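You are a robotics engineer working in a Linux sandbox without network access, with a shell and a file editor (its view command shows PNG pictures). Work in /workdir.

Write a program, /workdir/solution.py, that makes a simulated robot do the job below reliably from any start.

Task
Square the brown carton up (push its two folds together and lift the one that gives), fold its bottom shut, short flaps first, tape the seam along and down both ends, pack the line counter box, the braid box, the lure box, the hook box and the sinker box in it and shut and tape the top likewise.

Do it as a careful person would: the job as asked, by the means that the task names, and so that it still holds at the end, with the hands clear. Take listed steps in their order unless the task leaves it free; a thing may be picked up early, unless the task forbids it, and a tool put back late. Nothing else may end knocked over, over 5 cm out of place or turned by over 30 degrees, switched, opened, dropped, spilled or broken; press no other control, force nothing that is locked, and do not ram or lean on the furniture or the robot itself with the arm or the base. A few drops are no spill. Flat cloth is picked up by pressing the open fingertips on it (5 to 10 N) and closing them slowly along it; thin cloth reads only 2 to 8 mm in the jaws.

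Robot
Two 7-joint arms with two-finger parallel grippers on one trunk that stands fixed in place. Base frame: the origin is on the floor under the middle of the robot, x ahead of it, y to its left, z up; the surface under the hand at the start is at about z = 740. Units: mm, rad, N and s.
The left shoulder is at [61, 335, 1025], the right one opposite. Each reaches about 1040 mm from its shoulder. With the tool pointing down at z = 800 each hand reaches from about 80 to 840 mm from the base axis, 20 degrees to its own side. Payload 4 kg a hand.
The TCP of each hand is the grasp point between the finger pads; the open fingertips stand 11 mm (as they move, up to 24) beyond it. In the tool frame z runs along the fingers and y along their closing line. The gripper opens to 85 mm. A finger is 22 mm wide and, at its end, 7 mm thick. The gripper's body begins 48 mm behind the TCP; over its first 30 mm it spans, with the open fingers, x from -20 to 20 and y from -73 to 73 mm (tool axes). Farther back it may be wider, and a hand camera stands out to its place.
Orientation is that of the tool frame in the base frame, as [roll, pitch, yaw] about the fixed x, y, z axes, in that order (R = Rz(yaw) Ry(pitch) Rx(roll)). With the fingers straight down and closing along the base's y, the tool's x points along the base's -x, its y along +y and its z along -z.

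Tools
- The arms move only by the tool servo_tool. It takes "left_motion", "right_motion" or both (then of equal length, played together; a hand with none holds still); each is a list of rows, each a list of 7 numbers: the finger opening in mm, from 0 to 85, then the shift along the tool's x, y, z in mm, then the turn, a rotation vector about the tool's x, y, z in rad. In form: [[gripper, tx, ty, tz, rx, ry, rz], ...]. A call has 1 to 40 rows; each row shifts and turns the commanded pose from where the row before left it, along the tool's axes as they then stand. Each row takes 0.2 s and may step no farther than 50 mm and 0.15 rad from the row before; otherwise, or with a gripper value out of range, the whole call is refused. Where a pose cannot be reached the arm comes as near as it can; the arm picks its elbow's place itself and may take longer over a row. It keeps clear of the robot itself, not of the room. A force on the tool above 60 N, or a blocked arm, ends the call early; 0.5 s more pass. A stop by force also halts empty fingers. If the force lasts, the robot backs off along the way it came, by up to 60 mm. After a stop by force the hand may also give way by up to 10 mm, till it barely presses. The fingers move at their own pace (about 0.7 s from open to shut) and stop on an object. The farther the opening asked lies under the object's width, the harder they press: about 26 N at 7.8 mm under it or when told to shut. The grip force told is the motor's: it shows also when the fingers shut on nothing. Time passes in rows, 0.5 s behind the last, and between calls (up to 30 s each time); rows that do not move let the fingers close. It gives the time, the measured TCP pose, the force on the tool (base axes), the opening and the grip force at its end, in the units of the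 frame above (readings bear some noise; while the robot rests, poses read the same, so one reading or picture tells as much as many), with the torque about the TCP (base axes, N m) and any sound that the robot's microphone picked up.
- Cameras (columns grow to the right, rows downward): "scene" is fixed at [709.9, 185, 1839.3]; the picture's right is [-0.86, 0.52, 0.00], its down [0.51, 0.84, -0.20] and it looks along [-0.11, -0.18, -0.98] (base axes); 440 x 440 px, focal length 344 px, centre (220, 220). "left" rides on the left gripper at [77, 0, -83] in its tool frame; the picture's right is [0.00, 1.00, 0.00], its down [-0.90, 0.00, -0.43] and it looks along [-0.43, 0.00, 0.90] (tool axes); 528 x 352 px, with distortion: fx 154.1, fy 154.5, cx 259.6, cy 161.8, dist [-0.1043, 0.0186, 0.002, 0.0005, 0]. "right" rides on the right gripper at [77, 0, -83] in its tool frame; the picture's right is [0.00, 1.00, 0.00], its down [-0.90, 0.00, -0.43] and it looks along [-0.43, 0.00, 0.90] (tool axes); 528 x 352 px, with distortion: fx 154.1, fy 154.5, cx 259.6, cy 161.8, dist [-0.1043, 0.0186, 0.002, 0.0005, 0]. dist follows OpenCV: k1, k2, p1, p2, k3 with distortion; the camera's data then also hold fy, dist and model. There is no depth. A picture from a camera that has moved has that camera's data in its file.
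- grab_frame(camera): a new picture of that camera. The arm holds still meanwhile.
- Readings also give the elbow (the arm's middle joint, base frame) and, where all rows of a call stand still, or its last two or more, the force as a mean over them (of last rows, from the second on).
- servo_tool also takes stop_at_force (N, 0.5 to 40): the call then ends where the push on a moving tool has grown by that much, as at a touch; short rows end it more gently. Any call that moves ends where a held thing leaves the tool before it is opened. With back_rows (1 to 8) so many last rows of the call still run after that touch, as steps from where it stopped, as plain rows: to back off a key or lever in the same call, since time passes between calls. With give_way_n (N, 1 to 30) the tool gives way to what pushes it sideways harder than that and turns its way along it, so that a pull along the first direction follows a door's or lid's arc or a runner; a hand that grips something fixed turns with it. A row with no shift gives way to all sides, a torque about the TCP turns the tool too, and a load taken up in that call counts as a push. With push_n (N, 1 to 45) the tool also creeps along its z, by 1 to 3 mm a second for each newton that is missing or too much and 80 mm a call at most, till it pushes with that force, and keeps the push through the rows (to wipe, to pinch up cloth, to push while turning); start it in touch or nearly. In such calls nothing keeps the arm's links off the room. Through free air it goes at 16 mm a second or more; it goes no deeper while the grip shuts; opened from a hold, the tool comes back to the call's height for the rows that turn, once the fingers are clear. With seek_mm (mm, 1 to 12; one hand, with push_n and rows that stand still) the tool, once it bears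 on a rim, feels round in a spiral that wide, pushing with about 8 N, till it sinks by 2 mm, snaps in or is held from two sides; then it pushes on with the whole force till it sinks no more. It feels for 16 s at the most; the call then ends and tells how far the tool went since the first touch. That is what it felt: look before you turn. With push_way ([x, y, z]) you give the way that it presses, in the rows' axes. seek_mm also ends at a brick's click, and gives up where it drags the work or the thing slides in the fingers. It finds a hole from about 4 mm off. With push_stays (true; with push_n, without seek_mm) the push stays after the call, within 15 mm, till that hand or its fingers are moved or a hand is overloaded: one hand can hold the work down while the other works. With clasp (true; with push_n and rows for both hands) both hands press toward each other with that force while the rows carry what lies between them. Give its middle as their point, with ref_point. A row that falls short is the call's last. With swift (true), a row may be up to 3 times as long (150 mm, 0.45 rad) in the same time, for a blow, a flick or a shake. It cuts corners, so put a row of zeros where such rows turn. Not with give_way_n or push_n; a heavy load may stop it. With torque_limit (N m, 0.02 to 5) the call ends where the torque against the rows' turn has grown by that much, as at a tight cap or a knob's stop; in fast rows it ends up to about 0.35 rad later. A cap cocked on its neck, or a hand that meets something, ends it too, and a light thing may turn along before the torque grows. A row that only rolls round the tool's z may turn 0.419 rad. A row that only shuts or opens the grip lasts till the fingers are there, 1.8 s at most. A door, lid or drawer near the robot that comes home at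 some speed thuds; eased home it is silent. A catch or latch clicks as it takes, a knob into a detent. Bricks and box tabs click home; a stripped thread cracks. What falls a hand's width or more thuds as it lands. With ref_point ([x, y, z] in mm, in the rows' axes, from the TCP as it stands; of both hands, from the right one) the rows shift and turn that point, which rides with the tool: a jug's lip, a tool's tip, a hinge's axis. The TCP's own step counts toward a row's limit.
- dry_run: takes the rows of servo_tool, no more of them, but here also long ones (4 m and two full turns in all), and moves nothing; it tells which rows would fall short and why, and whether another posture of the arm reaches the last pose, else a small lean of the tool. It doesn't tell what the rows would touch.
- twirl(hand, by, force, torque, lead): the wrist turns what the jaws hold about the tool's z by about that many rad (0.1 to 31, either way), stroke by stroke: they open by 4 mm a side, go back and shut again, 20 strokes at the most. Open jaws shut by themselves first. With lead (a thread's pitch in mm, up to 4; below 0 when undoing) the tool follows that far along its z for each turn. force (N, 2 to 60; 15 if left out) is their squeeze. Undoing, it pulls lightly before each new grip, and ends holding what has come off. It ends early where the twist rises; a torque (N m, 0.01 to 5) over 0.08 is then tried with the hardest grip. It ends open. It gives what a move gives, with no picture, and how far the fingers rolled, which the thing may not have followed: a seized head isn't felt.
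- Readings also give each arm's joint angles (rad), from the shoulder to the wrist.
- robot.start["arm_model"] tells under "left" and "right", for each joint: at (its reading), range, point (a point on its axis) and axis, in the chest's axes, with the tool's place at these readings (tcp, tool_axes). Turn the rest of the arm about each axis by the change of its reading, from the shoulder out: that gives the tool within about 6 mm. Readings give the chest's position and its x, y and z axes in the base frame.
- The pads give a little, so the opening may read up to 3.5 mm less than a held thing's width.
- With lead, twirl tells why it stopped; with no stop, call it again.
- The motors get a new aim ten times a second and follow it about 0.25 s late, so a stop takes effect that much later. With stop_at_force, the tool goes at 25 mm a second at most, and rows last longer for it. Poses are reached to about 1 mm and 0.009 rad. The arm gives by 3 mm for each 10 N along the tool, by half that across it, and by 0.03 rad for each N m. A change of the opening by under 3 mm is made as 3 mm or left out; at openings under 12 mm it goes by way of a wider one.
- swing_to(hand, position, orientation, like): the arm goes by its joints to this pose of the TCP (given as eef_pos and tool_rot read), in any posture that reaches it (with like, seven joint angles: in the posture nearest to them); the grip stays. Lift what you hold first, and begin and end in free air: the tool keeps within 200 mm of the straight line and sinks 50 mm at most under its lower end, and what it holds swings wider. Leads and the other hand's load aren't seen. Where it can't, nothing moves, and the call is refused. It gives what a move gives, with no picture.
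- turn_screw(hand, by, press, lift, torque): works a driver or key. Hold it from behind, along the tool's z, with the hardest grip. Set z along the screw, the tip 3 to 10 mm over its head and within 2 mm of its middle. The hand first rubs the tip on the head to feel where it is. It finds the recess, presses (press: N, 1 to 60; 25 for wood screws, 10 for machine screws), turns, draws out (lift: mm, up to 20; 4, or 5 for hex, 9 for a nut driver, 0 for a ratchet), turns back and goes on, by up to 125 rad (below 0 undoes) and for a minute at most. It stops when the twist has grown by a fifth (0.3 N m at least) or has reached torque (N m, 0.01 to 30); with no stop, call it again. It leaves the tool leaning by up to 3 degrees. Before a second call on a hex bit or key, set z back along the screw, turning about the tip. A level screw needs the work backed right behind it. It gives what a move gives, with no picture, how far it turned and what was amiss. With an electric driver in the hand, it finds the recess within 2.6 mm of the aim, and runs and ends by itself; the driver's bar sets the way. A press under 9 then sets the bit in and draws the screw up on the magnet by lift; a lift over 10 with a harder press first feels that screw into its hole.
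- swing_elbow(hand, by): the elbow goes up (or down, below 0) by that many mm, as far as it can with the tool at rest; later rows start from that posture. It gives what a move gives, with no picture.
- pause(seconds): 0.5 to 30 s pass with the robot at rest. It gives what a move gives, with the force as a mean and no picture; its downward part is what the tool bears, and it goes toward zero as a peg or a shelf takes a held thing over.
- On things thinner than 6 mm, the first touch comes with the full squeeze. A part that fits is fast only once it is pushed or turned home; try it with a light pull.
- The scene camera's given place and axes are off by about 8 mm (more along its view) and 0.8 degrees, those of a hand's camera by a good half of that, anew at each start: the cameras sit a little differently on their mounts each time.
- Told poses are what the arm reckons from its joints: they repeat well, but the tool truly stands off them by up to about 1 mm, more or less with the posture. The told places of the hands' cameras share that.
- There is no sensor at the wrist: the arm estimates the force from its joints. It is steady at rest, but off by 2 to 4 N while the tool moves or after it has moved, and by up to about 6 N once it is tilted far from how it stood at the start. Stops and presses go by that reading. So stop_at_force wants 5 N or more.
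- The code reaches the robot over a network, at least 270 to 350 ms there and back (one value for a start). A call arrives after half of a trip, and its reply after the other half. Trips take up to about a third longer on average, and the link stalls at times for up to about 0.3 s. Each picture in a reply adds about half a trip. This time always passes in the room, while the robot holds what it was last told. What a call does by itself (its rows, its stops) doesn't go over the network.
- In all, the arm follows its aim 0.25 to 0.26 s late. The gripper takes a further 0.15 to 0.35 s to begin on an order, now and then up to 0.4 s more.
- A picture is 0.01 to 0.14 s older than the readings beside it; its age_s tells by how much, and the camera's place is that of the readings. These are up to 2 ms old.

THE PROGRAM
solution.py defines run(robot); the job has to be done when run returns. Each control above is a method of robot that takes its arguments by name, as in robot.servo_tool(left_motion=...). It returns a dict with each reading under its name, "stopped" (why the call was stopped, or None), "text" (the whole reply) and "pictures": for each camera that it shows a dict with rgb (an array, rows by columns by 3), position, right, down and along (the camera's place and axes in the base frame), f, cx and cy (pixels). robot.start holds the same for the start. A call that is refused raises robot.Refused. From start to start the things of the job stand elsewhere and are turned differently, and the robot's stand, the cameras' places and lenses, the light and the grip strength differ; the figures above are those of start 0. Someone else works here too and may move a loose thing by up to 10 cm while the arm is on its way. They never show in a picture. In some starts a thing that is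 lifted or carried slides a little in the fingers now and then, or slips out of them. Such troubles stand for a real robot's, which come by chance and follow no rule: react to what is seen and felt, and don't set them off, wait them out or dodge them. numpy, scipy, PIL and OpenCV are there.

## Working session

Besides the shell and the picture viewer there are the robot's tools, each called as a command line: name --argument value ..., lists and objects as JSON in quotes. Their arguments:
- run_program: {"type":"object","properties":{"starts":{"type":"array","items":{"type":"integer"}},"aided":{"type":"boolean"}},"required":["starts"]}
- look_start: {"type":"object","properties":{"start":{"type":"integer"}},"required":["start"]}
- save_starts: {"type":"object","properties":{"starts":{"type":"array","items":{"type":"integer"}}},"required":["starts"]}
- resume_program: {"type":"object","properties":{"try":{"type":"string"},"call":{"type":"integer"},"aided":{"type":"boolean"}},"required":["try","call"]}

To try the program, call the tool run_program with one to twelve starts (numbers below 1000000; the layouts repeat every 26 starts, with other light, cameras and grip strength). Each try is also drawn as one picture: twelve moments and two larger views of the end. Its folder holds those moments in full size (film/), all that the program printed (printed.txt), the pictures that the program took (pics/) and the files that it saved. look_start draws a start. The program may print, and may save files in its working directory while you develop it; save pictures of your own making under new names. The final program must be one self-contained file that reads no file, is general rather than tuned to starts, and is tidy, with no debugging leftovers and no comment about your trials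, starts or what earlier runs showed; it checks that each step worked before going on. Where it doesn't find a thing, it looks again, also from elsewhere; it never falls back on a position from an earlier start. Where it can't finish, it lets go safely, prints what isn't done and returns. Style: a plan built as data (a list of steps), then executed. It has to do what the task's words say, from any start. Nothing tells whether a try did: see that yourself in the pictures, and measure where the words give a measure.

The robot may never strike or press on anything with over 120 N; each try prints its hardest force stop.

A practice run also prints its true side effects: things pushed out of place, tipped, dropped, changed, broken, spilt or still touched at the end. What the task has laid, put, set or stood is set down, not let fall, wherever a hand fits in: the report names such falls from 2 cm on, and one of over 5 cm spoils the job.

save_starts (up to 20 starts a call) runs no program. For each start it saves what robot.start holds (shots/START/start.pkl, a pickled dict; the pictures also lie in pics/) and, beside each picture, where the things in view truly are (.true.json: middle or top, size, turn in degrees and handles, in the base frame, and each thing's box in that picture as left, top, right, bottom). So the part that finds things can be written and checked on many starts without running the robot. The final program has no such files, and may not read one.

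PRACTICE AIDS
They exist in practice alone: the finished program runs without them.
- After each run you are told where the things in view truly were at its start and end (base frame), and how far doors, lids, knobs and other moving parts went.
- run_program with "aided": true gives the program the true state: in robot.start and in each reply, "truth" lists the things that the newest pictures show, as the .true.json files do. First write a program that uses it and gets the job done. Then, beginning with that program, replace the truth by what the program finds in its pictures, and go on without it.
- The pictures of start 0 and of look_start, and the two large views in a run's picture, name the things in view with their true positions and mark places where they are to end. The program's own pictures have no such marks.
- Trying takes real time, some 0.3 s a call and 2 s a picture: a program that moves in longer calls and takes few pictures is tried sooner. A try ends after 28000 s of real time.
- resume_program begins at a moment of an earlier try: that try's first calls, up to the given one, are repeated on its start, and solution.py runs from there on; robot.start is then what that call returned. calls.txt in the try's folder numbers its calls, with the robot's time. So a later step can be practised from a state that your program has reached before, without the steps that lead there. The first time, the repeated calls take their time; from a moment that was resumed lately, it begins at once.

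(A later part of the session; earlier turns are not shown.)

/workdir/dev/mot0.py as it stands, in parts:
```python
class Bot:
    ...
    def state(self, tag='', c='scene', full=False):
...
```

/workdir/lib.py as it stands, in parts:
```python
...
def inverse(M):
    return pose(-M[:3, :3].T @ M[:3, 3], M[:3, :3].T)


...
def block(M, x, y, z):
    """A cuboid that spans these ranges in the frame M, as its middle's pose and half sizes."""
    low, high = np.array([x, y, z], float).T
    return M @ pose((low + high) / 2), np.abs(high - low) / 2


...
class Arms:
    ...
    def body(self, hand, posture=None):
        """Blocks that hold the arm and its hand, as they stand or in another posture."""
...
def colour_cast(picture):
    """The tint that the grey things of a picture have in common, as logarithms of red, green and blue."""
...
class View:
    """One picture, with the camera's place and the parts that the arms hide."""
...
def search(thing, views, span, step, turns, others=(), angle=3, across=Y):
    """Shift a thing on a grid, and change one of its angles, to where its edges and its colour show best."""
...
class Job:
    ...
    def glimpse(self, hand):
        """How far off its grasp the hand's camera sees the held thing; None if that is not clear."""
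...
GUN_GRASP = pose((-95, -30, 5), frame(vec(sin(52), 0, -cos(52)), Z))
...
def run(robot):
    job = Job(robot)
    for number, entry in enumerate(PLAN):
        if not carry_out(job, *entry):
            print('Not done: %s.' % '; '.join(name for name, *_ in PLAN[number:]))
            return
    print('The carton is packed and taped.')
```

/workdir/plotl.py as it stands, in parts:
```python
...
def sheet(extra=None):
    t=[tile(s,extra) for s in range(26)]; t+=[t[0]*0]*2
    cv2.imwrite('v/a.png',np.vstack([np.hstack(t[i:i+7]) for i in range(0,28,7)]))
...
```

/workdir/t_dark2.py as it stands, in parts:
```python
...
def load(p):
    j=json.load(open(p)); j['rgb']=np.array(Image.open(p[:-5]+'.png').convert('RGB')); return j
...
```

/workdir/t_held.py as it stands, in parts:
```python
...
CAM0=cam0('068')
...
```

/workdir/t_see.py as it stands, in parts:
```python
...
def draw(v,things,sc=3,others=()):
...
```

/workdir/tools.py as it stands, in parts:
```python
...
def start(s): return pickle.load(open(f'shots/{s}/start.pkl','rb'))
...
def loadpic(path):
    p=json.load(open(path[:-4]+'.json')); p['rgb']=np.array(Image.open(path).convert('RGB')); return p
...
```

View /workdir/v/x.png

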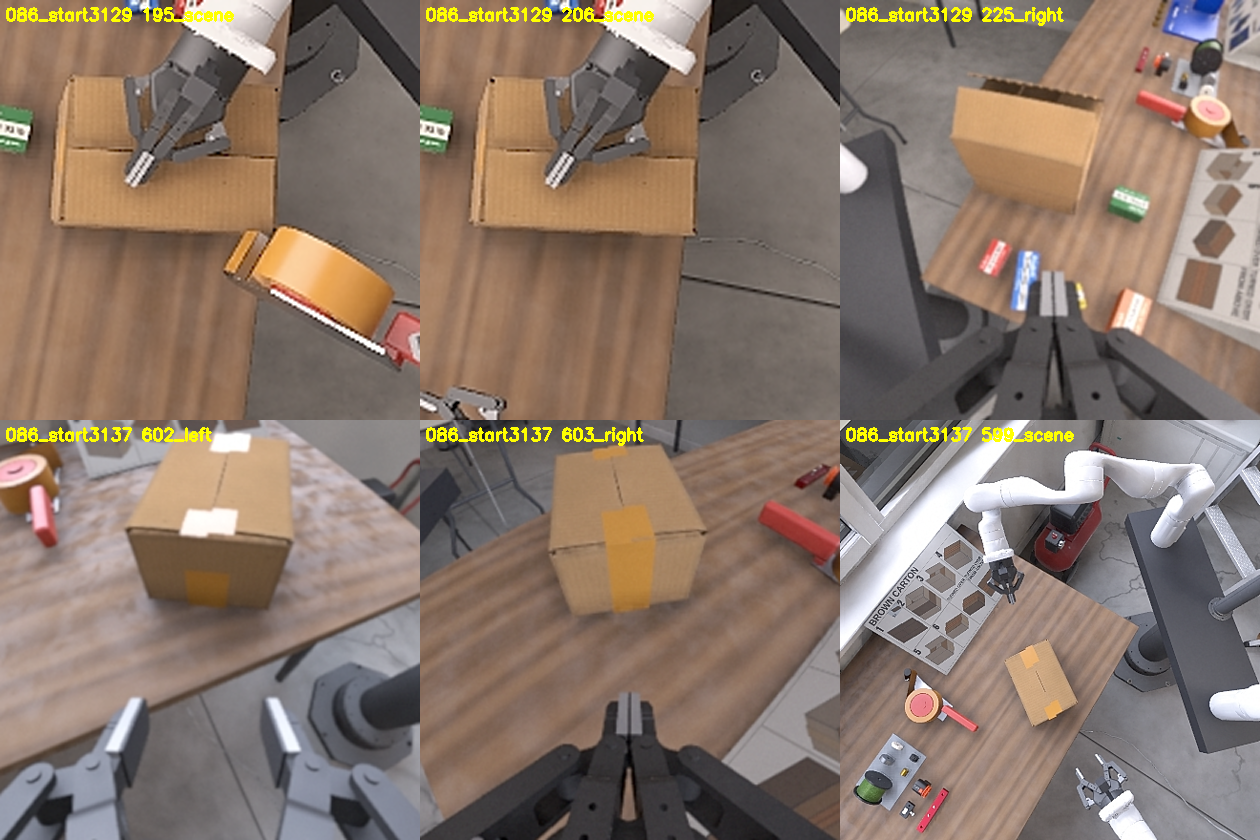

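```bash
cd /workdir && cat src/30_things.py | sed -n '/^class Gun/,/^class [A-Z]/p' | head -70; cat > hub.py <<'E'
import glob,json,sys,cv2,numpy as np
# the red hub's place in the tool frame (from its centre in the left pictures while the gun is held)
def hub(p):
    im=cv2.imread(p); j=json.load(open(p[:-4]+'.json')); hsv=cv2.cvtColor(im,cv2.COLOR_BGR2HSV).astype(int)
    red=(((hsv[...,0]<7)|(hsv[...,0]>168))&(hsv[...,1]>45)).astype(np.uint8); cx=int(j['cx'])
    if red[215:245,cx-6:cx+6].mean()<0.7: return None
    red[150:]=0; red[:,:cx-90]=0; red[:,cx+40:]=0; red[:50]=0
    red=cv2.morphologyEx(red,cv2.MORPH_CLOSE,np.ones((3,3)))
    n,lab,st,cen=cv2.connectedComponentsWithStats(red); k=1+st[1:,4].argmax() if n>1 else None
    if k is None or not 1500<st[k,4]<4500: return None
    return cen[k]-(j['cx'],j['cy']),st[k,4],j['position']
for d in sorted(glob.glob(f'runs/{sys.argv[1]}*')):
    out=[]; last=-99
    for p in sorted(glob.glob(d+'/pics/*_left.png')):
        n=int(p.split('/')[-1][:3]); h=hub(p)
        if h is None: continue
        if h[2][2]<900 and n-last>22: out.append('\n   #%d'%n); first=h[0]; out.append('(%.0f %.0f)'%tuple(first))
        else: out.append('z%.0f %+.1f %+.1f'%(h[2][2],*(h[0]-first)))
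        last=n
    print(d[5:],' '.join(out))
E
python hub.py 086
```

```text
class Gun(Thing):
    """The tape gun: x runs from the handle to the nose, z along the roll's axle, and the origin is in the roll's middle.

    It belongs on its side, with z up.  Its state gives the place of the handle's middle.
    """
    paint, breadth, turns, attitudes = (4, 10, 0.6, 165), 24, range(0, 360, 6), 5
    ROLLER, HANDLE, HEIGHT = vec(105, -59.5, 0), vec(-125, -30, 0), TABLE + 29
    PLATE = np.array([(x, y, -29) for x, y in ((-75, -45), (-75, 10), (35, 10), (117, -60), (107, -70), (50, -57), (-75, -45))])
    TAPE = np.array([(41, 35, 24), (114, -52, 24), (114, -67, 24), (114, -67, -24)])
    LIES = [(0, 0, 29), (90, 6, 18), (180, 4, 21), (270, 22, 35), (270, -48.5, 168)]      # rolled by, nose raised by, height

    def __init__(self):
        super().__init__('tape gun', (0, 0, self.HEIGHT, 0, 0, 0), (20, 20, 0, 20, 0, 0))

    def lie(self, attitude, base):
        self.attitude, self.state[2] = attitude, base + self.LIES[attitude][2]

    def place(self):
        rolled, nose, _ = self.LIES[self.attitude]
        return super().place() @ pose(rotation=turn(Y, -nose) @ turn(X, rolled)) @ pose(-self.HANDLE)

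    def put(self, M):
        self.attitude = 0
        super().put(M @ pose(self.HANDLE))

    def hold(self, M):
        self.attitude = 0
        super().hold(M @ pose(self.HANDLE))

    def blocks(self):
        return [block(self.place(), (-188, -62), (-41, -19), (-16, 16))]

    def bulk(self):
        M = self.place()
        return self.blocks() + [block(M, (-54, 54), (-54, 54), (-29, 26)), block(M, (-62, 118), (-72, -20), (-29, 28)),
                                block(M, (-75, -54), (-45, 10), (-29, -26))]

    def screens(self):
        M = self.place()
        roll = [block(M @ upright(0, 0, 0, angle), (-52, 52), (-14, 14), (-24, 24)) for angle in range(0, 180, 30)]
        plate = [block(M, (-73, 35), (-45, 8), (-29, -26)), block(M, (35, 75), (-54, -25), (-29, -26))]
        return self.blocks() + (roll + plate) * (self.attitude not in (0, 2))

    def lines(self):
        def circle(radius, z, first=0, last=360):
            return np.array([(radius * cos(a), radius * sin(a), z) for a in range(first, last + 1, 15)])

        if self.attitude == 0:
            curves = [circle(37, 24), circle(54, 24)]
        elif self.attitude == 2:
            curves = [circle(37, -24, 15, 165), circle(54, -24, 15, 165), self.PLATE]
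        else:
            curves = [circle(37, 24), circle(54, 24), circle(54, -24, 15, 165), self.PLATE, self.TAPE]
        return apply(self.place(), np.concatenate([np.stack([points[:-1], points[1:]], axis=1) for points in curves]))


class Carton(Thing):
086_start3121 
   #205 (-30 -60) z1114 -0.7 +0.5 z1115 -0.6 +0.5 z1090 -0.9 +0.4 z1036 +0.1 -0.5 
   #545 (-30 -60) z1041 -0.3 +0.5 z1041 -0.3 +0.5 z1016 -0.7 +0.4 z1036 +0.2 -0.3
086_start3123 
   #186 (-34 -70) z1115 -3.4 +2.4 z1115 -3.4 +2.4 z1088 -5.3 +2.4 z1035 -0.9 -0.6 
   #586 (-34 -69) z1042 -3.1 +2.5 z1042 -3.2 +2.5 z1016 -4.9 +2.6 z1035 -1.5 +0.4
086_start3125 
   #218 (-26 -64) z1112 +0.1 +0.2 z1112 +0.2 +0.2 z1088 -1.8 +0.3 
   #572 (-20 -66) z1041 -5.6 +3.2 z1040 -5.6 +3.2 z1015 -7.1 +3.2
086_start3127 
   #223 (-29 -66) z1115 -0.6 +0.3 z1115 -0.6 +0.4 z1090 -1.3 +0.2 z1036 -2.3 +1.3 
   #557 (-30 -69) z1042 -0.6 +0.4 z1042 -0.7 +0.4 z1016 -1.5 +0.3 z1034 -0.7 +1.3
086_start3129 
   #181 (-30 -58) z1116 -0.3 -3.1 z1115 -0.2 -3.1 z1086 +0.4 -8.8
086_start3131 
   #219 (-27 -65) z1115 -0.9 +2.8 z1115 -1.0 +2.9 z1089 -1.8 +3.0 z1032 -0.4 +2.2 
   #586 (-28 -69) z1041 -1.6 -2.0 z1040 -1.5 -2.0 z1015 -3.3 -1.6 z1033 +1.1 -2.6
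086_start3133 
   #216 (-37 -64) z1115 -0.4 -0.6 z1115 -0.4 -0.6 z1089 -1.6 -0.5 z1032 +0.1 -2.0 
   #554 (-37 -63) z1040 -0.3 +0.1 z1040 -0.3 +0.1 z1015 -1.2 +0.1 z1034 +0.1 -0.9
086_start3135 
   #221 (-32 -62) z1116 -0.7 +0.4 z1116 -0.7 +0.4 z1090 -1.6 +0.4 z1035 -4.2 +2.2 
   #563 (-31 -61) z1041 -0.5 +0.4 z1041 -0.5 +0.3 z1016 -1.5 +0.3 z1034 -1.8 +0.8
086_start3137 
   #224 (-34 -67) z1115 -0.8 +0.3 z1115 -0.8 +0.3 z1088 -2.3 +0.3 z1034 -1.7 +1.5 
   #563 (-34 -65) z1040 +0.7 +5.6 z1041 +0.8 +5.6 z1015 +0.1 +5.5 z1034 -1.2 +7.4 
   #624 (-34 -66) z1042 -0.7 +0.3 z1042 -0.7 +0.3 z1015 -2.0 +0.5 z1035 -2.3 +1.9
086_start3139 z1115 +9.5 +1.8 z1115 +9.5 +1.8 z1090 +8.1 +1.5 z1041 +9.9 +1.4 z1040 +9.9 +1.5 z1014 +7.3 +1.6
086_start3144 
   #217 (-33 -60) z1115 +3.5 -6.2 z1115 +3.5 -6.2 z1089 +2.3 -6.1 z1033 -1.2 +13.8 
   #568 (-32 -59) z1042 +3.2 -6.4 z1042 +3.3 -6.4 z1017 +2.4 -6.3 z1035 -4.3 +3.4
086_start3145 
   #222 (-30 -67) z1115 -0.5 +0.2 z1115 -0.5 +0.2 z1089 -1.5 +0.1 z1034 -0.2 +0.0 
   #556 (-31 -68) z1041 -0.4 +0.2 z1040 -0.5 +0.2 z1014 -1.7 +0.2 z1035 -3.1 +5.0
```

```bash
cd /workdir && cat t_held.py | head -30; cat > slides.py <<'E'
import glob,re,sys,numpy as np
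np.set_printoptions(precision=1,suppress=True,sign=' ',linewidth=200)
R=[]
for f in sorted(sum((glob.glob(f'runs/{p}_*/log.txt') for p in sys.argv[1:]),[])):
    L=open(f).read().split('\n'); first=None
    for i,l in enumerate(L):
        if 'SEE held' in l and 'tape gun' in l:
            v=[np.array(x.split(),float) for x in re.findall(r'\[(.*?)\]',l)]
            if 'lift_gun' in L[i-1] and 'g2' in L[i-1] and 'lift_gun' in L[i+1]: first=v if len(v)==2 else None; None if len(v)==2 else print(f,l); continue
            if first is not None:
                if len(v)==2: R.append((f[5:-8],(v[0]-first[0])[[0,2,5]],v[1]-first[1],first[0][[0,1,2,5]],first[1]))
                else: print(f,l)
            first=None
A=np.array([np.r_[r[1],r[2],r[3],r[4]] for r in R]); print(len(A),'\nmedian',np.median(A,0),'\nmad',1.5*np.median(abs(A-np.median(A,0)),0))
for r,a in zip(R,A):
    if np.abs(a-np.median(A,0))[:6].max()>1.5: print(r[0],r[1],r[2])
E
python slides.py 06[789] 07[0-8]; sed -n '/^class Thing/,/^class Box/p' src/30_things.py
```

```text
from rv import *
import os,time,re
from multiprocessing import Pool
def one(a):
    run,k=a; job,V,l=load(run,k); hand=l['hand']; th=job.held[hand]
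    # hand pose from the camera pose: take it from the log's anchor
    cam=V[0].told; tool=cam@inverse(pose(LENS,frame(unit(vec(-0.4307,0,0.9025)),Y)))
    c0=CAM0[hand]; tool=cam@inverse(c0)
    job.take=lambda *a,**k:V; job.arms.pose=lambda h:tool
    t0=time.time(); r=job.glimpse(hand)
    if r is not None: th.state[:]=r
    return run,k,th.name,r,np.array(agreement(th,V))*100,time.time()-t0
def cam0(run):
    d=sorted(glob.glob(f'/workdir/runs/{run}*'))[0]; out={}
    s=tools.start(0)
    for h in HANDS:
        p=s['pictures'][h]; M=pose(s[h+'_eef_pos'],Rotation.from_euler('xyz',s[h+'_tool_rot']).as_matrix())
        out[h]=inverse(M)@pose(p['position'],frame(vec(*p['along']),vec(*p['right'])))
    return out
CAM0=cam0('068')
if __name__=='__main__':
    jobs=[(r,k) for r in sorted(os.listdir('runs')) if r[:3] in sys.argv[2:] and os.path.exists('runs/'+r+'/dev.pkl') for k,l in enumerate(data(r)[0]['looks']) if l['kind']=='held' and (sys.argv[1]=='gun')==('gun' in ''.join(pickle.loads(l['job'])['held'].values()))]
    with Pool(2) as p: R=p.map(one,jobs)
    ok=[r for r in R if r[3] is not None]; A=np.array([r[3] for r in ok]); m=np.median(A,0)
    print(len(R),len(ok),'median',m,'p90',np.percentile(np.abs(A-m),90,0),'marks',np.percentile([r[4] for r in ok],(0,5,50),0),'time',np.mean([r[5] for r in R]))
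    for r in R:
        if r[3] is None or np.abs(r[3]-m)[[0,2,5]].max()>4.5: print(*r[:5])
runs/067_start117/log.txt   SEE held #26 tape gun [-2.7  1.6  2.  -1.7  0.  -0.7] 77 59 None
runs/067_start117/log.txt   SEE held #92 tape gun [-3.8  1.2  1.  -1.6 -0.3 -0.5] 77 60 None
runs/067_start129/log.txt   SEE held #26 tape gun [-3.8  0.   1.6 -1.6  0.1 -0.2] 74 54 None
runs/067_start129/log.txt   SEE held #95 tape gun [-3.1  1.1  2.9 -1.9 -0.2 -0.8] 73 41 None
runs/067_start520/log.txt   SEE held #26 tape gun [-1.7 -0.   0.8 -1.6 -0.  -0.5] 73 52 None
runs/067_start520/log.txt   SEE held #92 tape gun [-3.6  0.1  0.2 -1.6 -0.1 -0.4] 72 59 None
runs/067_start522/log.txt   SEE held #26 tape gun [-4.2  0.4  0.8 -1.6 -0.1 -0.5] 69 44 None
runs/067_start522/log.txt   SEE held #95 tape gun [-3.7  0.7  0.6 -1.6 -0.2 -0.6] 70 57 None
runs/067_start523/log.txt   SEE held #22 tape gun [-2.5 -0.6  2.5 -1.9  0.  -0.5] 73 56 None
runs/067_start523/log.txt   SEE held #97 tape gun [-2.1  0.1  2.6 -1.8  0.2 -0.1] 73 54 None
runs/067_start525/log.txt   SEE held #26 tape gun [-1.5  0.1  1.6 -1.9  0.1 -0.3] 73 48 None
runs/067_start525/log.txt   SEE held #92 tape gun [-2.6  0.5  2.1 -2.   0.4 -0.6] 73 40 None
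runs/067_start525/log.txt   SEE held #95 tape gun [-0.1  0.1  4.2 -1.3 -1.7 -0.3] 75 45 None
runs/067_start525/log.txt   SEE held #99 tape gun None 9 0 None
runs/067_start525/log.txt   SEE held #109 tape gun [-2.6  0.5  1.9 -2.   0.1 -0.1] 74 50 None
runs/067_start531/log.txt   SEE held #26 tape gun [-3.7  0.6  1.3 -1.8 -0.2 -0.7] 75 56 None
runs/067_start531/log.txt   SEE held #92 tape gun [-3.9  0.8  1.3 -1.8 -0.1 -0.6] 74 54 None
runs/067_start536/log.txt   SEE held #26 tape gun [-2.4 -0.6  1.5 -1.8 -0.2 -0.3] 75 35 None
runs/067_start536/log.txt   SEE held #98 tape gun [-2.7 -0.4  2.2 -1.8 -0.1 -0.7] 74 37 None
runs/067_start541/log.txt   SEE held #26 tape gun [-1.6  0.9  2.5 -1.2 -0.3 -0.5] 72 48 None
runs/067_start544/log.txt   SEE held #26 tape gun [-2.6 -1.1  0.3 -1.8  0.  -0.4] 73 24 None
runs/067_start544/log.txt   SEE held #97 tape gun [-3.  -0.7  0.1 -1.8 -0.1 -0.1] 75 19 None
runs/068_start541/log.txt   SEE held #26 tape gun [-3.7  0.7  1.4 -1.5 -0.1 -0.6] 70 50 None
runs/068_start541/log.txt   SEE held #96 tape gun [-5.7  0.8 -0.2 -1.4  0.   0.2] 72 60 None
runs/068_start547/log.txt   SEE held #24 tape gun [-1.4  1.1  1.4 -2.  -0.1 -0.4] 76 43 None
runs/068_start547/log.txt   SEE held #99 tape gun [-2.6  0.4  1.1 -1.9  0.2 -0.2] 75 60 None
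runs/068_start549/log.txt   SEE held #22 tape gun [-4.   0.6  1.  -1.5  0.  -0.3] 72 60 None
runs/068_start549/log.txt   SEE held #92 tape gun [-4.7  0.6  0.8 -1.7 -0.1 -0.5] 72 60 None
runs/068_start549/log.txt   SEE held #95 tape gun [-3.7  0.5  1.4 -1.8 -0.  -0.5] 72 64 None
runs/068_start549/log.txt   SEE held #103 tape gun [-3.8  0.8  1.4 -1.7 -0.  -0.2] 72 60 None
runs/068_start550/log.txt   SEE held #22 tape gun [-2.   1.4  0.6 -2.  -0.3 -0.7] 75 52 None
runs/068_start550/log.txt   SEE held #94 tape gun [-1.6  0.8  3.5 -2.2 -0.4 -0.9] 77 56 None
runs/068_start550/log.txt   SEE held #104 tape gun [-2.9  1.6  0.4 -2.  -0.1 -0.3] 76 60 None
runs/068_start552/log.txt   SEE held #24 tape gun [-2.1 -0.6  1.6 -2.4  0.  -0.7] 72 30 None
runs/068_start552/log.txt   SEE held #91 tape gun [-4.  -0.1  0.4 -2.5 -0.  -0.7] 73 27 None
runs/068_start553/log.txt   SEE held #26 tape gun [-1.2  1.8  2.3 -1.9 -0.3 -0.5] 72 57 None
runs/068_start553/log.txt   SEE held #93 tape gun [ 0.9  3.3  3.5 -2.1  0.  -0.6] 72 47 None
runs/068_start554/log.txt   SEE held #24 tape gun [-2.  -0.2  1.  -1.8 -0.  -0.7] 74 64 None
runs/068_start555/log.txt   SEE held #22 tape gun [-4.   0.3 -0.3 -2.  -0.2 -0.9] 72 53 None
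runs/068_start555/log.txt   SEE held #101 tape gun [-3.8  0.4 -0.9 -2.2 -0.1 -0.6] 75 41 None
runs/068_start556/log.txt   SEE held #26 tape gun [-3.1  1.2  1.2 -1.7 -0.  -0.4] 73 51 None
runs/068_start556/log.txt   SEE held #92 tape gun [-3.1  1.   2.8 -1.5  0.  -0.5] 74 55 None
runs/068_start558/log.txt   SEE held #24 tape gun [-1.6  0.9 -0.  -2.2 -0.6 -1. ] 73 60 None
runs/068_start558/log.txt   SEE held #94 tape gun [-0.1  0.8  0.6 -2.1 -0.3 -0.9] 73 57 None
runs/069_start550/log.txt   SEE held #22 tape gun [-1.8  1.2  1.5 -1.7 -0.4 -0.4] 73 53 None
runs/069_start550/log.txt   SEE held #94 tape gun [-3.3  1.5  0.9 -1.8 -0.1 -0.7] 75 60 None
runs/069_start554/log.txt   SEE held #24 tape gun [-2.5 -0.5  1.  -1.7 -0.2 -0.6] 73 60 None
runs/069_start554/log.txt   SEE held #90 tape gun [-2.2 -0.8  0.8 -1.7 -0.1 -0.5] 73 60 None
runs/069_start554/log.txt   SEE held #95 tape gun [-3.5 -0.7 -0.5 -1.6 -0.2 -0.8] 73 60 None
runs/069_start554/log.txt   SEE held #98 tape gun [-3.5 -0.6  1.1 -1.8 -0.2 -0.5] 73 60 None
runs/069_start554/log.txt   SEE held #108 tape gun [-3.4 -0.3 -0.  -1.7 -0.2 -0.7] 72 60 None
runs/069_start560/log.txt   SEE held #24 tape gun [-1.4  1.   1.1 -2.2 -0.2 -0.4] 76 53 None
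runs/069_start560/log.txt   SEE held #98 tape gun [-1.6  0.4  0.6 -2.  -0.2 -0. ] 76 33 None
runs/069_start561/log.txt   SEE held #26 tape gun [-4.1 -2.2  1.  -1.6 -0.1 -0.8] 69 60 None
runs/069_start561/log.txt   SEE held #92 tape gun [-2.7 -2.4 -0.5 -1.6 -0.2 -0.7] 66 60 None
runs/069_start562/log.txt   SEE held #26 tape gun [-2.3 -0.2 -0.5 -1.8 -0.2 -0.3] 76 47 None
runs/069_start562/log.txt   SEE held #93 tape gun [-1.3  0.1  3.5 -1.5 -0.  -0.6] 73 36 None
runs/069_start563/log.txt   SEE held #26 tape gun [-1.6  0.8  2.3 -1.8  0.3 -0.4] 70 32 None
runs/069_start563/log.txt   SEE held #92 tape gun [-1.5  0.8  1.2 -2.   0.2 -0.3] 71 36 None
runs/069_start564/log.txt   SEE held #24 tape gun [-1.2 -0.7  0.7 -1.8 -0.1 -0.4] 72 35 None
runs/069_start564/log.txt   SEE held #90 tape gun [-3.6 -0.8  1.2 -1.6 -0.2 -0.6] 73 47 None
runs/069_start565/log.txt   SEE held #26 tape gun [-3.9 -0.1  0.2 -2.  -0.1 -0.8] 72 50 None
runs/069_start565/log.txt   SEE held #92 tape gun [-4.5 -0.4  0.5 -1.8 -0.3 -0.6] 73 45 None
runs/069_start566/log.txt   SEE held #24 tape gun [-1.7  1.6  1.7 -1.7 -0.2 -0.7] 75 56 None
runs/069_start566/log.txt   SEE held #90 tape gun [-4.4  1.   1.4 -1.5 -0.2 -0.4] 75 54 None
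runs/069_start569/log.txt   SEE held #26 tape gun [-2.6 -0.9 -0.6 -1.8  0.1 -0.7] 74 30 None
runs/069_start569/log.txt   SEE held #92 tape gun [-4.1 -0.2 -0.9 -2.  -0.2 -1. ] 76 29 None
runs/070_start554/log.txt   SEE held #10 tape gun [-2.1 -0.6  2.4 -1.6 -0.  -0.7] 73 57 None
runs/071_start560/log.txt   SEE held #1 tape gun [-2.9  0.4 -0.6 -2.1 -0.2  0.2] 76 48 None
runs/071_start560/log.txt   SEE held #6 tape gun [-1.5  0.7  0.5 -2.1 -0.4 -0.3] 72 60 None
runs/071_start560/log.txt   SEE held #10 tape gun [-2.4  0.1 -0.3 -1.9 -0.5 -0.4] 75 53 None
runs/072_start560/log.txt   SEE held #8 tape gun [-1.   0.9  3.5 -1.9 -0.2 -0.8] 75 44 None
runs/074_start1060/log.txt   SEE held #24 tape gun [-3.5  1.4 -1.  -2.1 -0.2 -1. ] 75 60 None
runs/074_start1060/log.txt   SEE held #91 tape gun [-2.2  1.  -0.6 -2.1 -0.4 -1. ] 73 60 None
0 
median nan 
mad nan
class Thing:
    """A shape whose state begins with x, y, z, yaw and two tilts, all taken from its anchor."""
    paint = None              # hue, how far it may differ, and the least vividness and brightness
    label = 0.0               # how far white speaks for it
    colour_weights = (0.4, -0.25)   # of its colour on it and beside it, against its edges
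    breadth = 16              # of a patch of its colour
    farthest = 1300           # from the robot's axis
    turns = range(0, 180, 12)  # yaws worth trying
    attitudes = 1             # in how many ways it can come to lie after a fall

    def __init__(self, name, state, spread):
        self.name, self.state, self.spread = name, vec(*state), vec(*spread)
        self.anchor, self.attitude, self.fallen = np.eye(4), 0, False

    def place(self):
        x, y, z, yaw, *tilt = self.state[:6]
        return self.anchor @ upright(x, y, z, yaw) @ pose(rotation=from_rotvec(np.radians([*tilt, 0])))

    def put(self, M):
        """Take it to stand level at this pose."""
        self.anchor, self.state[:6] = np.eye(4), (*M[:3, 3], yaw_of(M), 0, 0)

    def hold(self, M):
        """Take it to be held at this pose."""
        self.anchor, self.state[:6] = M, 0

    def bulk(self):
        return self.blocks()

    def screens(self):
        """Blocks that hide its own edges."""
        return self.blocks()

    def lines(self):
        """Segments that show on it, besides the edges of its blocks."""
        return np.empty((0, 2, 3))


class Box(Thing):
numpy/_core/fromnumeric.py:3860: RuntimeWarning: Mean of empty slice.
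  return _methods._mean(a, axis=axis, dtype=dtype,
numpy/_core/_methods.py:144: RuntimeWarning: invalid value encountered in scalar divide
  ret = ret.dtype.type(ret / rcount)
```

```bash
cd /workdir && cat > slides.py <<'E'
import glob,re,sys,numpy as np
np.set_printoptions(precision=1,suppress=True,sign=' ',linewidth=200)
R=[]
for f in sorted(sum((glob.glob(f'runs/{p}_*/log.txt') for p in sys.argv[1:]),[])):
    L=open(f).read().split('\n'); first=None
    for i,l in enumerate(L):
        if 'SEE held' in l and 'tape gun' in l:
            v=[np.array(x.split(),float) for x in re.findall(r'\[(.*?)\]',l)]
            if 'lift_gun' in L[i-1] and 'lift_gun' in L[i+1]: first=v or None; continue
            if first is not None and v:
                T=[x for x in L[i-1:i+40] if re.search('(run_tape|take_gun) L',x)][:3]; F=[float(re.search(r' F \S+ \S+ (\S+)',x)[1]) for x in T]
                if len(F)==3: R.append((f[5:-8],(v[0]-first[0])[[0,2,5]],first[0][[0,2]],np.array(F[1:])-F[0]))
            first=None
A=np.array([np.r_[r[1:]] for r in R]); print(len(A),'\nmedian',np.median(A,0),'\nmad',1.5*np.median(abs(A-np.median(A,0)),0))
for r,a in zip(R,A):
    if np.abs(a-np.median(A,0))[:3].max()>1.5: print(*r)
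print(np.corrcoef(A.T)[-2:])
E
python slides.py 06[789] 07[0-8] | head -30
```

```text
60 
median [ 2.2 -0.2  0.2 -2.7  1.1  4.  -3. ] 
mad [ 1.1  1.4  0.5  1.5  0.9  6.   7.5]
067_start117 [ 0.4  0.9  0.5] [-2.7  2. ] [ 0. -9.]
067_start129 [ 1.4 -1.8  2.2] [-3.1  2.9] [ 0. -8.]
067_start520 [ 2.6 -2.2 -0.4] [-1.7  0.8] [-1. -9.]
067_start522 [ 1.9 -0.7  2.2] [-3.7  0.6] [ 3. -5.]
067_start523 [ 0.8  1.9  0.7] [-2.1  2.6] [-1. -7.]
067_start525 [ 3.6 -2.8 -0.6] [-2.6  1.9] [ 4. -5.]
067_start541 [ 3.4 -4.  -1.1] [-1.6  2.5] [ 2. -5.]
067_start544 [ 2.5  1.7  0. ] [-2.6  0.3] [ 2. -6.]
068_start549 [ 0.  -0.7 -0.1] [-3.7  1.4] [ 4.  8.]
068_start552 [ 3.9 -0.7 -0.5] [-4.   0.4] [ 4. -3.]
068_start553 [ 2.  -2.  -0.3] [-1.2  2.3] [ 0. -8.]
069_start554 [ 3.4 -1.9 -0.3] [-2.5  1. ] [  8.  11.]
069_start562 [ 4.6 -0.7 -0.1] [-1.3  3.5] [ 11.   5.]
069_start564 [ 5.  -0.4 -0.3] [-1.2  0.7] [ 9.  8.]
069_start564 [ 2.8  1.9  0.3] [-3.6  1.2] [ 10.  10.]
069_start566 [ 0.5 -1.2  2.8] [-1.7  1.7] [ 11.   9.]
069_start569 [ 4.9 -0.3 -0.2] [-2.6 -0.6] [ 8.  8.]
070_start554 [ 2.5  2.1  0.5] [-2.1  2.4] [ 11.   8.]
[[ 0.4  0.3  0.2 -0.1 -0.3  1.   0.9]
 [ 0.3  0.2  0.1 -0.1 -0.3  0.9  1. ]]
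```

```bash
cd /workdir && cat rv.py | head -30; sed -n '/^class View/,/^def /p' src/40_sight.py | head -40; grep -n "def loadpic" -A8 tools.py
```

```text
# replay of looks: job,views=load(run,k)
import sys,pickle,glob,json,cv2,numpy as np,types,functools
import lib,tools
from lib import *
np.set_printoptions(precision=1,suppress=True,linewidth=200)
_s=open('/workdir/dev/shim.py').read(); exec(_s[_s.index('def restore'):_s.index('_take,_sc')])
@functools.lru_cache(99)
def data(run):
    run=sorted(glob.glob(f'/workdir/runs/{run}*'))[0]; D=pickle.load(open(run+'/dev.pkl','rb')); P=sorted(glob.glob(run+'/pics/*.png'),key=lambda p:int(p.split('/')[-1].split('_')[0]))
    return D,P[-(max(v[1] for l in D['looks'] for v in l['views'])+1):]
def load(run,k):
    D,P=data(run); l=D['looks'][k]; job=Job(types.SimpleNamespace(start=tools.start(0))); restore(job,l['job'])
    V=[]
    for cam,i,arms in l['views']:
        if len(arms)==14:
            old,arms=arms,[]
            for b in (old[:7],old[7:]):
                M=b[4][0]@pose((0,0,50)); half=apply(inverse(M),b[5][0][:3,3])[1]-4.5
                arms+=b[:4]+b[5:]+[block(M,(-20,20),(-72,72),(-85,-46))]+[block(M,(-20,20),(s*(half-12),s*72),(-46,-15)) for s in (1,-1)]
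        assert cam in P[i]; pic=tools.loadpic(P[i]); V.append(View(cam,dict(pic,rgb=pic['rgb']*float(l.get('gain',1))),job.casts[cam],job.mounts,arms)); V[-1].path=P[i]
    return job,V,l
def draw(v,things,others=(),k=2):
    im=cv2.resize(cv2.imread(v.path),None,fx=k,fy=k,interpolation=cv2.INTER_CUBIC)
    for t in things:
        for p in v.pixels(along(wires(t),*v.edge_spots(t,others,3))): cv2.circle(im,tuple(int(x) for x in (p+0.5)*k),1,(255,255,0),-1)
    return im
def sheet(ims,cols=2,crop=None):
    if crop: ims=[im[crop[1]:crop[3],crop[0]:crop[2]] for im in ims]
    h,w=max(i.shape[0] for i in ims),max(i.shape[1] for i in ims); ims=[np.pad(i,((0,h-i.shape[0]),(0,w-i.shape[1]),(0,0))) for i in ims]; ims+=[ims[0]*0]*(-len(ims)%cols)
    cv2.imwrite('/workdir/v.png',np.vstack([np.hstack(ims[i:i+cols]) for i in range(0,len(ims),cols)]))
class View:
    """One picture, with the camera's place and the parts that the arms hide."""

    def __init__(self, camera, picture, cast, mounts, arms):
        self.camera, self.mounts = camera, mounts
        self.told = pose(picture['position'], frame(vec(*picture['along']), vec(*picture['right'])))
        self.focus = vec(picture['f'], picture.get('fy', picture['f']))
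        self.centre = vec(picture['cx'], picture['cy']) - 0.5
        self.warp = vec(*picture.get('dist', (0,) * 5))
        self.rgb = blur(picture['rgb'], 0.6)
        red, green, blue = logs = (np.log(blur(self.rgb, 0.6) + 10) - cast).transpose(2, 0, 1)
        self.hue = np.degrees(np.arctan2(3 ** 0.5 * (green - blue), 2 * red - green - blue))
        self.vivid, self.warmth = np.ptp(logs, axis=0), red - blue
        tones = self.rgb @ np.float32([[0.33, 1.2, 0], [0.34, -1.2, 1.2], [0.33, 0, -1.2]])
        light = blur(tones[..., 0], 2)[..., None] + 25
        self.slopes = [cv2.Sobel(tones, -1, *way, scale=1 / 8) / light for way in ((1, 0), (0, 1))]
        rows, columns = np.mgrid[:len(red):4, :len(red[0]):4]
        depth = first_hit(self.place()[:3, 3], self.rays(np.dstack([columns, rows]) + 1.5).reshape(-1, 3), arms)
        depth = cv2.erode(np.minimum(depth, 9999).reshape(rows.shape).astype(np.float32), np.ones((3, 3)))
        self.free = np.pad(depth.repeat(4, 0).repeat(4, 1)[4:len(red) - 4, 4:len(red[0]) - 4], 4)
        self.ridges = None

    def place(self):
        mount = self.mounts[self.camera]
        return self.told @ pose(mount[:3], from_rotvec(np.radians(mount[3:])))

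    def bend(self, flat):
        k1, k2, p1, p2, k3 = self.warp
        x, y = flat[..., 0], flat[..., 1]
        r = x * x + y * y
        gain = 1 + r * (k1 + r * (k2 + r * k3)) + 2 * (p1 * y + p2 * x)
        return np.stack([x * gain + p2 * r, y * gain + p1 * r], axis=-1)

    def pixels(self, points):
        seen = apply(inverse(self.place()), points)
        flat = np.clip(seen[..., :2] / np.maximum(seen[..., 2:], 1), -4, 4)
        return self.centre + self.focus * self.bend(flat)

    def rays(self, pixels):
        flat = bent = (pixels - self.centre) / self.focus
9:def loadpic(path):
10-    p=json.load(open(path[:-4]+'.json')); p['rgb']=np.array(Image.open(path).convert('RGB')); return p
11-def proj(p,X):
12-    X=np.asarray(X,float)-np.asarray(p['position'])
13-    z=X@np.asarray(p['along']); x=X@np.asarray(p['right'])/z; y=X@np.asarray(p['down'])/z
14-    if 'dist' in p:
15-        k1,k2,p1,p2,k3=p['dist']; r2=x*x+y*y; g=1+k1*r2+k2*r2*r2+k3*r2**3
16-        x,y=x*g+2*p1*x*y+p2*(r2+2*x*x), y*g+p1*(r2+2*y*y)+2*p2*x*y
17-    return np.stack([p['cx']+p['f']*x,p['cy']+p.get('fy',p['f'])*y],-1)
```

```bash
cd /workdir && cat > t_slid.py <<'E'
# glimpses of the held gun in unaided runs
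from rv import *
from t_held import CAM0
from multiprocessing import Pool
def held(p):
    im=cv2.imread(p); j=json.load(open(p[:-4]+'.json')); hsv=cv2.cvtColor(im,cv2.COLOR_BGR2HSV).astype(int)
    red=(((hsv[...,0]<9)|(hsv[...,0]>165))&(hsv[...,1]>35)); cx=int(j['cx'])
    return red[235:262,cx-4:cx+4].mean()>0.7
def look(job,p):
    pic=tools.loadpic(p); V=[View('left',dict(pic,rgb=pic['rgb']*1.0),job.casts['left'],job.mounts,[block(np.eye(4),(0,1),(0,1),(0,1))])]
    tool=V[0].told@inverse(CAM0['left']); job.arms.pose=lambda h:tool; job.arms.width=lambda h:22
    V=[View('left',dict(pic,rgb=pic['rgb']*1.0),job.casts['left'],job.mounts,job.arms.body('left')[2:])]; V[0].path=p
    job.take=lambda *a,**k:V; return job.glimpse('left'),tool,V[0]
def fresh(d):
    job=Job(types.SimpleNamespace(start=tools.start(0))); job.held['left']=job.gun; job.grasp['left']=inverse(GUN_GRASP)
    job.casts['left']=colour_cast(tools.loadpic(sorted(glob.glob(d+'/pics/*_left.png'))[0])); return job
def one(d):
    job=fresh(d); out=[]; last=-99
    for p in sorted(glob.glob(d+'/pics/*_left.png')):
        n=int(p.split('/')[-1][:3])
        if n<150 or not held(p): continue
        r,tool,_=look(job,p)
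        if r is None: continue
        if tool[2,3]<790 and n-last>22: out.append([d[5:],n,r])
        elif out: out[-1].append(r)
        last=n
    return out
if __name__=='__main__':
    with Pool(2) as p: R=sum(p.map(one,sorted(sum((glob.glob(f'runs/{a}*') for a in sys.argv[1:]),[]))),[])
    pickle.dump(R,open('v/slid.pkl','wb')); R=[r for r in R if len(r)>5]
    A=np.array([[(r[k]-r[2])[[0,2,5]] for k in (3,4,5)] for r in R]); m=np.median(A,0)
    print(len(A),'median',*m,'mad',*(1.5*np.median(abs(A-m),0)))
    for r,a in zip(R,A):
        if (np.abs(a-m)>(3,3,1.5)).any(): print(r[0],r[1],*a)
E
time python t_slid.py 073 079 080 086 2>&1 | tail -40
```

```text
multiprocessing.pool.RemoteTraceback: 
"""
Traceback (most recent call last):
  File "/workdir/t_slid.py", line 18, in one
    job=fresh(d); out=[]; last=-99
  File "/workdir/t_slid.py", line 16, in fresh
    job.casts['left']=colour_cast(tools.loadpic(sorted(glob.glob(d+'/pics/*_left.png'))[0])); return job
                                                ~~~~~~~~~~~~~~~~~~~~~~~~~~~~~~~~~~~~~~~^^^
IndexError: list index out of range
"""

The above exception was the direct cause of the following exception:

Traceback (most recent call last):
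  File "/workdir/t_slid.py", line 29, in <module>
    with Pool(2) as p: R=sum(p.map(one,sorted(sum((glob.glob(f'runs/{a}*') for a in sys.argv[1:]),[]))),[])
                             ~~~~~^^^^^^^^^^^^^^^^^^^^^^^^^^^^^^^^^^^^^^^^^^^^^^^^^^^^^^^^^^^^^^^^^^^^^
IndexError: list index out of range
real	1m22.634s
user	2m35.403s
sys	0m2.659s
```

```bash
cd /workdir && for p in 073 079 080 086; do ls runs/${p}_*/pics/*_left.png 2>/dev/null | wc -l; done; sed -i "s|sorted(sum((glob.glob(f'runs/{a}\*') for a in sys.argv\[1:\]),\[\]))|[d for d in sorted(sum((glob.glob(f'runs/{a}*') for a in sys.argv[1:]),[])) if glob.glob(d+'/pics/*_left.png')]|" t_slid.py; time python t_slid.py 073 079 080 086 2>&1 | tail -40
```

```text
0
1135
1143
1122
72 median [ 1.7 -0.7  0.3] [ 1.7 -0.7  0.3] [ 1.7 -2.2 -0.3] mad [0.6 1.2 0.4] [0.6 1.3 0.3] [0.6 1.  0.6]
079_start1045 221 [ 4.3 -4.7 -0.7] [ 4.4 -5.5 -0.8] [ 2.3 -2.6 -0.1]
079_start1045 573 [ 2.2 -2.3  0.1] [ 4.2 -5.1 -0.7] [ 2.4 -3.5 -0.5]
079_start1047 545 [1.4 0.1 2.6] [1.4 0.1 2.6] [ 1.5 -0.9  2.3]
079_start1053 585 [ 8.  -1.  -0.2] [ 7.8 -0.8 -0.2] [ 7.4 -2.6 -1.2]
079_start1055 218 [ 1.9 -1.3  2.9] [ 4.4 -5.2  1.8] [ 2.2 -2.9  2.1]
079_start1057 222 [2.3 1.6 2.7] [2.4 1.2 2.6] [ 3.7 -2.2  1.4]
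080_start2088 211 [ 5.4 -6.8 -1.4] [ 5.3 -6.8 -1.4] [ 5.2 -7.6 -1.8]
080_start2088 534 [ 3.9 -4.2 -0.7] [ 3.9 -4.  -0.7] [ 5.2 -7.4 -1.7]
080_start2092 210 [ 2.  -2.1  0.1] [ 3.3 -5.1 -0.7] [ 1.1 -2.6 -0.5]
080_start2100 206 [ 1.7 -0.6  0.2] [ 3.3 -4.4 -0.7] [ 1.4 -3.  -1. ]
086_start3129 181 [ 1.4 -0.4  0.4] [ 1.4 -0.1  0.5] [ 6.9 -1.7 -0.7]
086_start3131 219 [ 1.9 -0.4  2.1] [ 1.8 -0.1  2.2] [ 1.8 -3.   1.4]
086_start3131 586 [ 5.2 -6.9 -2.2] [ 5.3 -7.  -2.2] [ 2.8 -3.5 -1.2]
086_start3137 563 [ 2.1 -0.6  3.7] [ 2.1 -0.7  3.7] [ 1.9 -2.3  3.2]
086_start3139 221 [ 2.1 -2.7 -0.3] [ 3.  -4.1 -0.7] [ 1.6 -2.4 -0.7]
086_start3145 222 [ 3.5 -4.6 -0.9] [ 2.  -1.4  0. ] [ 1.4 -1.4 -0.1]
real	1m31.363s
user	2m38.618s
sys	0m2.098s
```

```bash
cd /workdir && cat > t_slid2.py <<'E'
from t_slid import *
ims=[]
for a in sys.argv[1:]:
    run,*ns=a.split(':'); d=glob.glob(f'runs/{run}*')[0]; job=fresh(d)
    for n in ns:
        p=[q for q in sorted(glob.glob(d+'/pics/*_left.png')) if int(q.split('/')[-1][:3])>=int(n)][0]
        r,tool,v=look(job,p); print(p[-12:],r); job.gun.state[:]=r
        im=draw(v,[job.gun],k=3)[120:810,480:900].copy(); cv2.putText(im,run[-4:]+' '+p[-12:-9],(5,20),0,0.6,(0,255,255),2)
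        for y in range(60,690,90): cv2.line(im,(0,y),(20,y),(0,255,0),1); cv2.line(im,(400,y),(420,y),(0,255,0),1)
        ims.append(im)
sheet(ims,3)
E
python t_slid2.py 086_start3137:563:566:577 086_start3129:181:185:196
```

```text
563_left.png [-3.2  2.   3.1 -1.4 -0.1 -1. ]
567_left.png [-1.1  1.5  2.4 -0.9 -0.   2.7]
577_left.png [-1.3  3.5  0.7 -1.7  0.1  2.1]
181_left.png [-0.   0.6 -2.6 -2.  -0.3 -0.2]
185_left.png [ 1.4  0.5 -3.  -1.8 -0.1  0.2]
196_left.png [ 6.9  0.9 -4.3 -2.1  0.4 -0.9]
```

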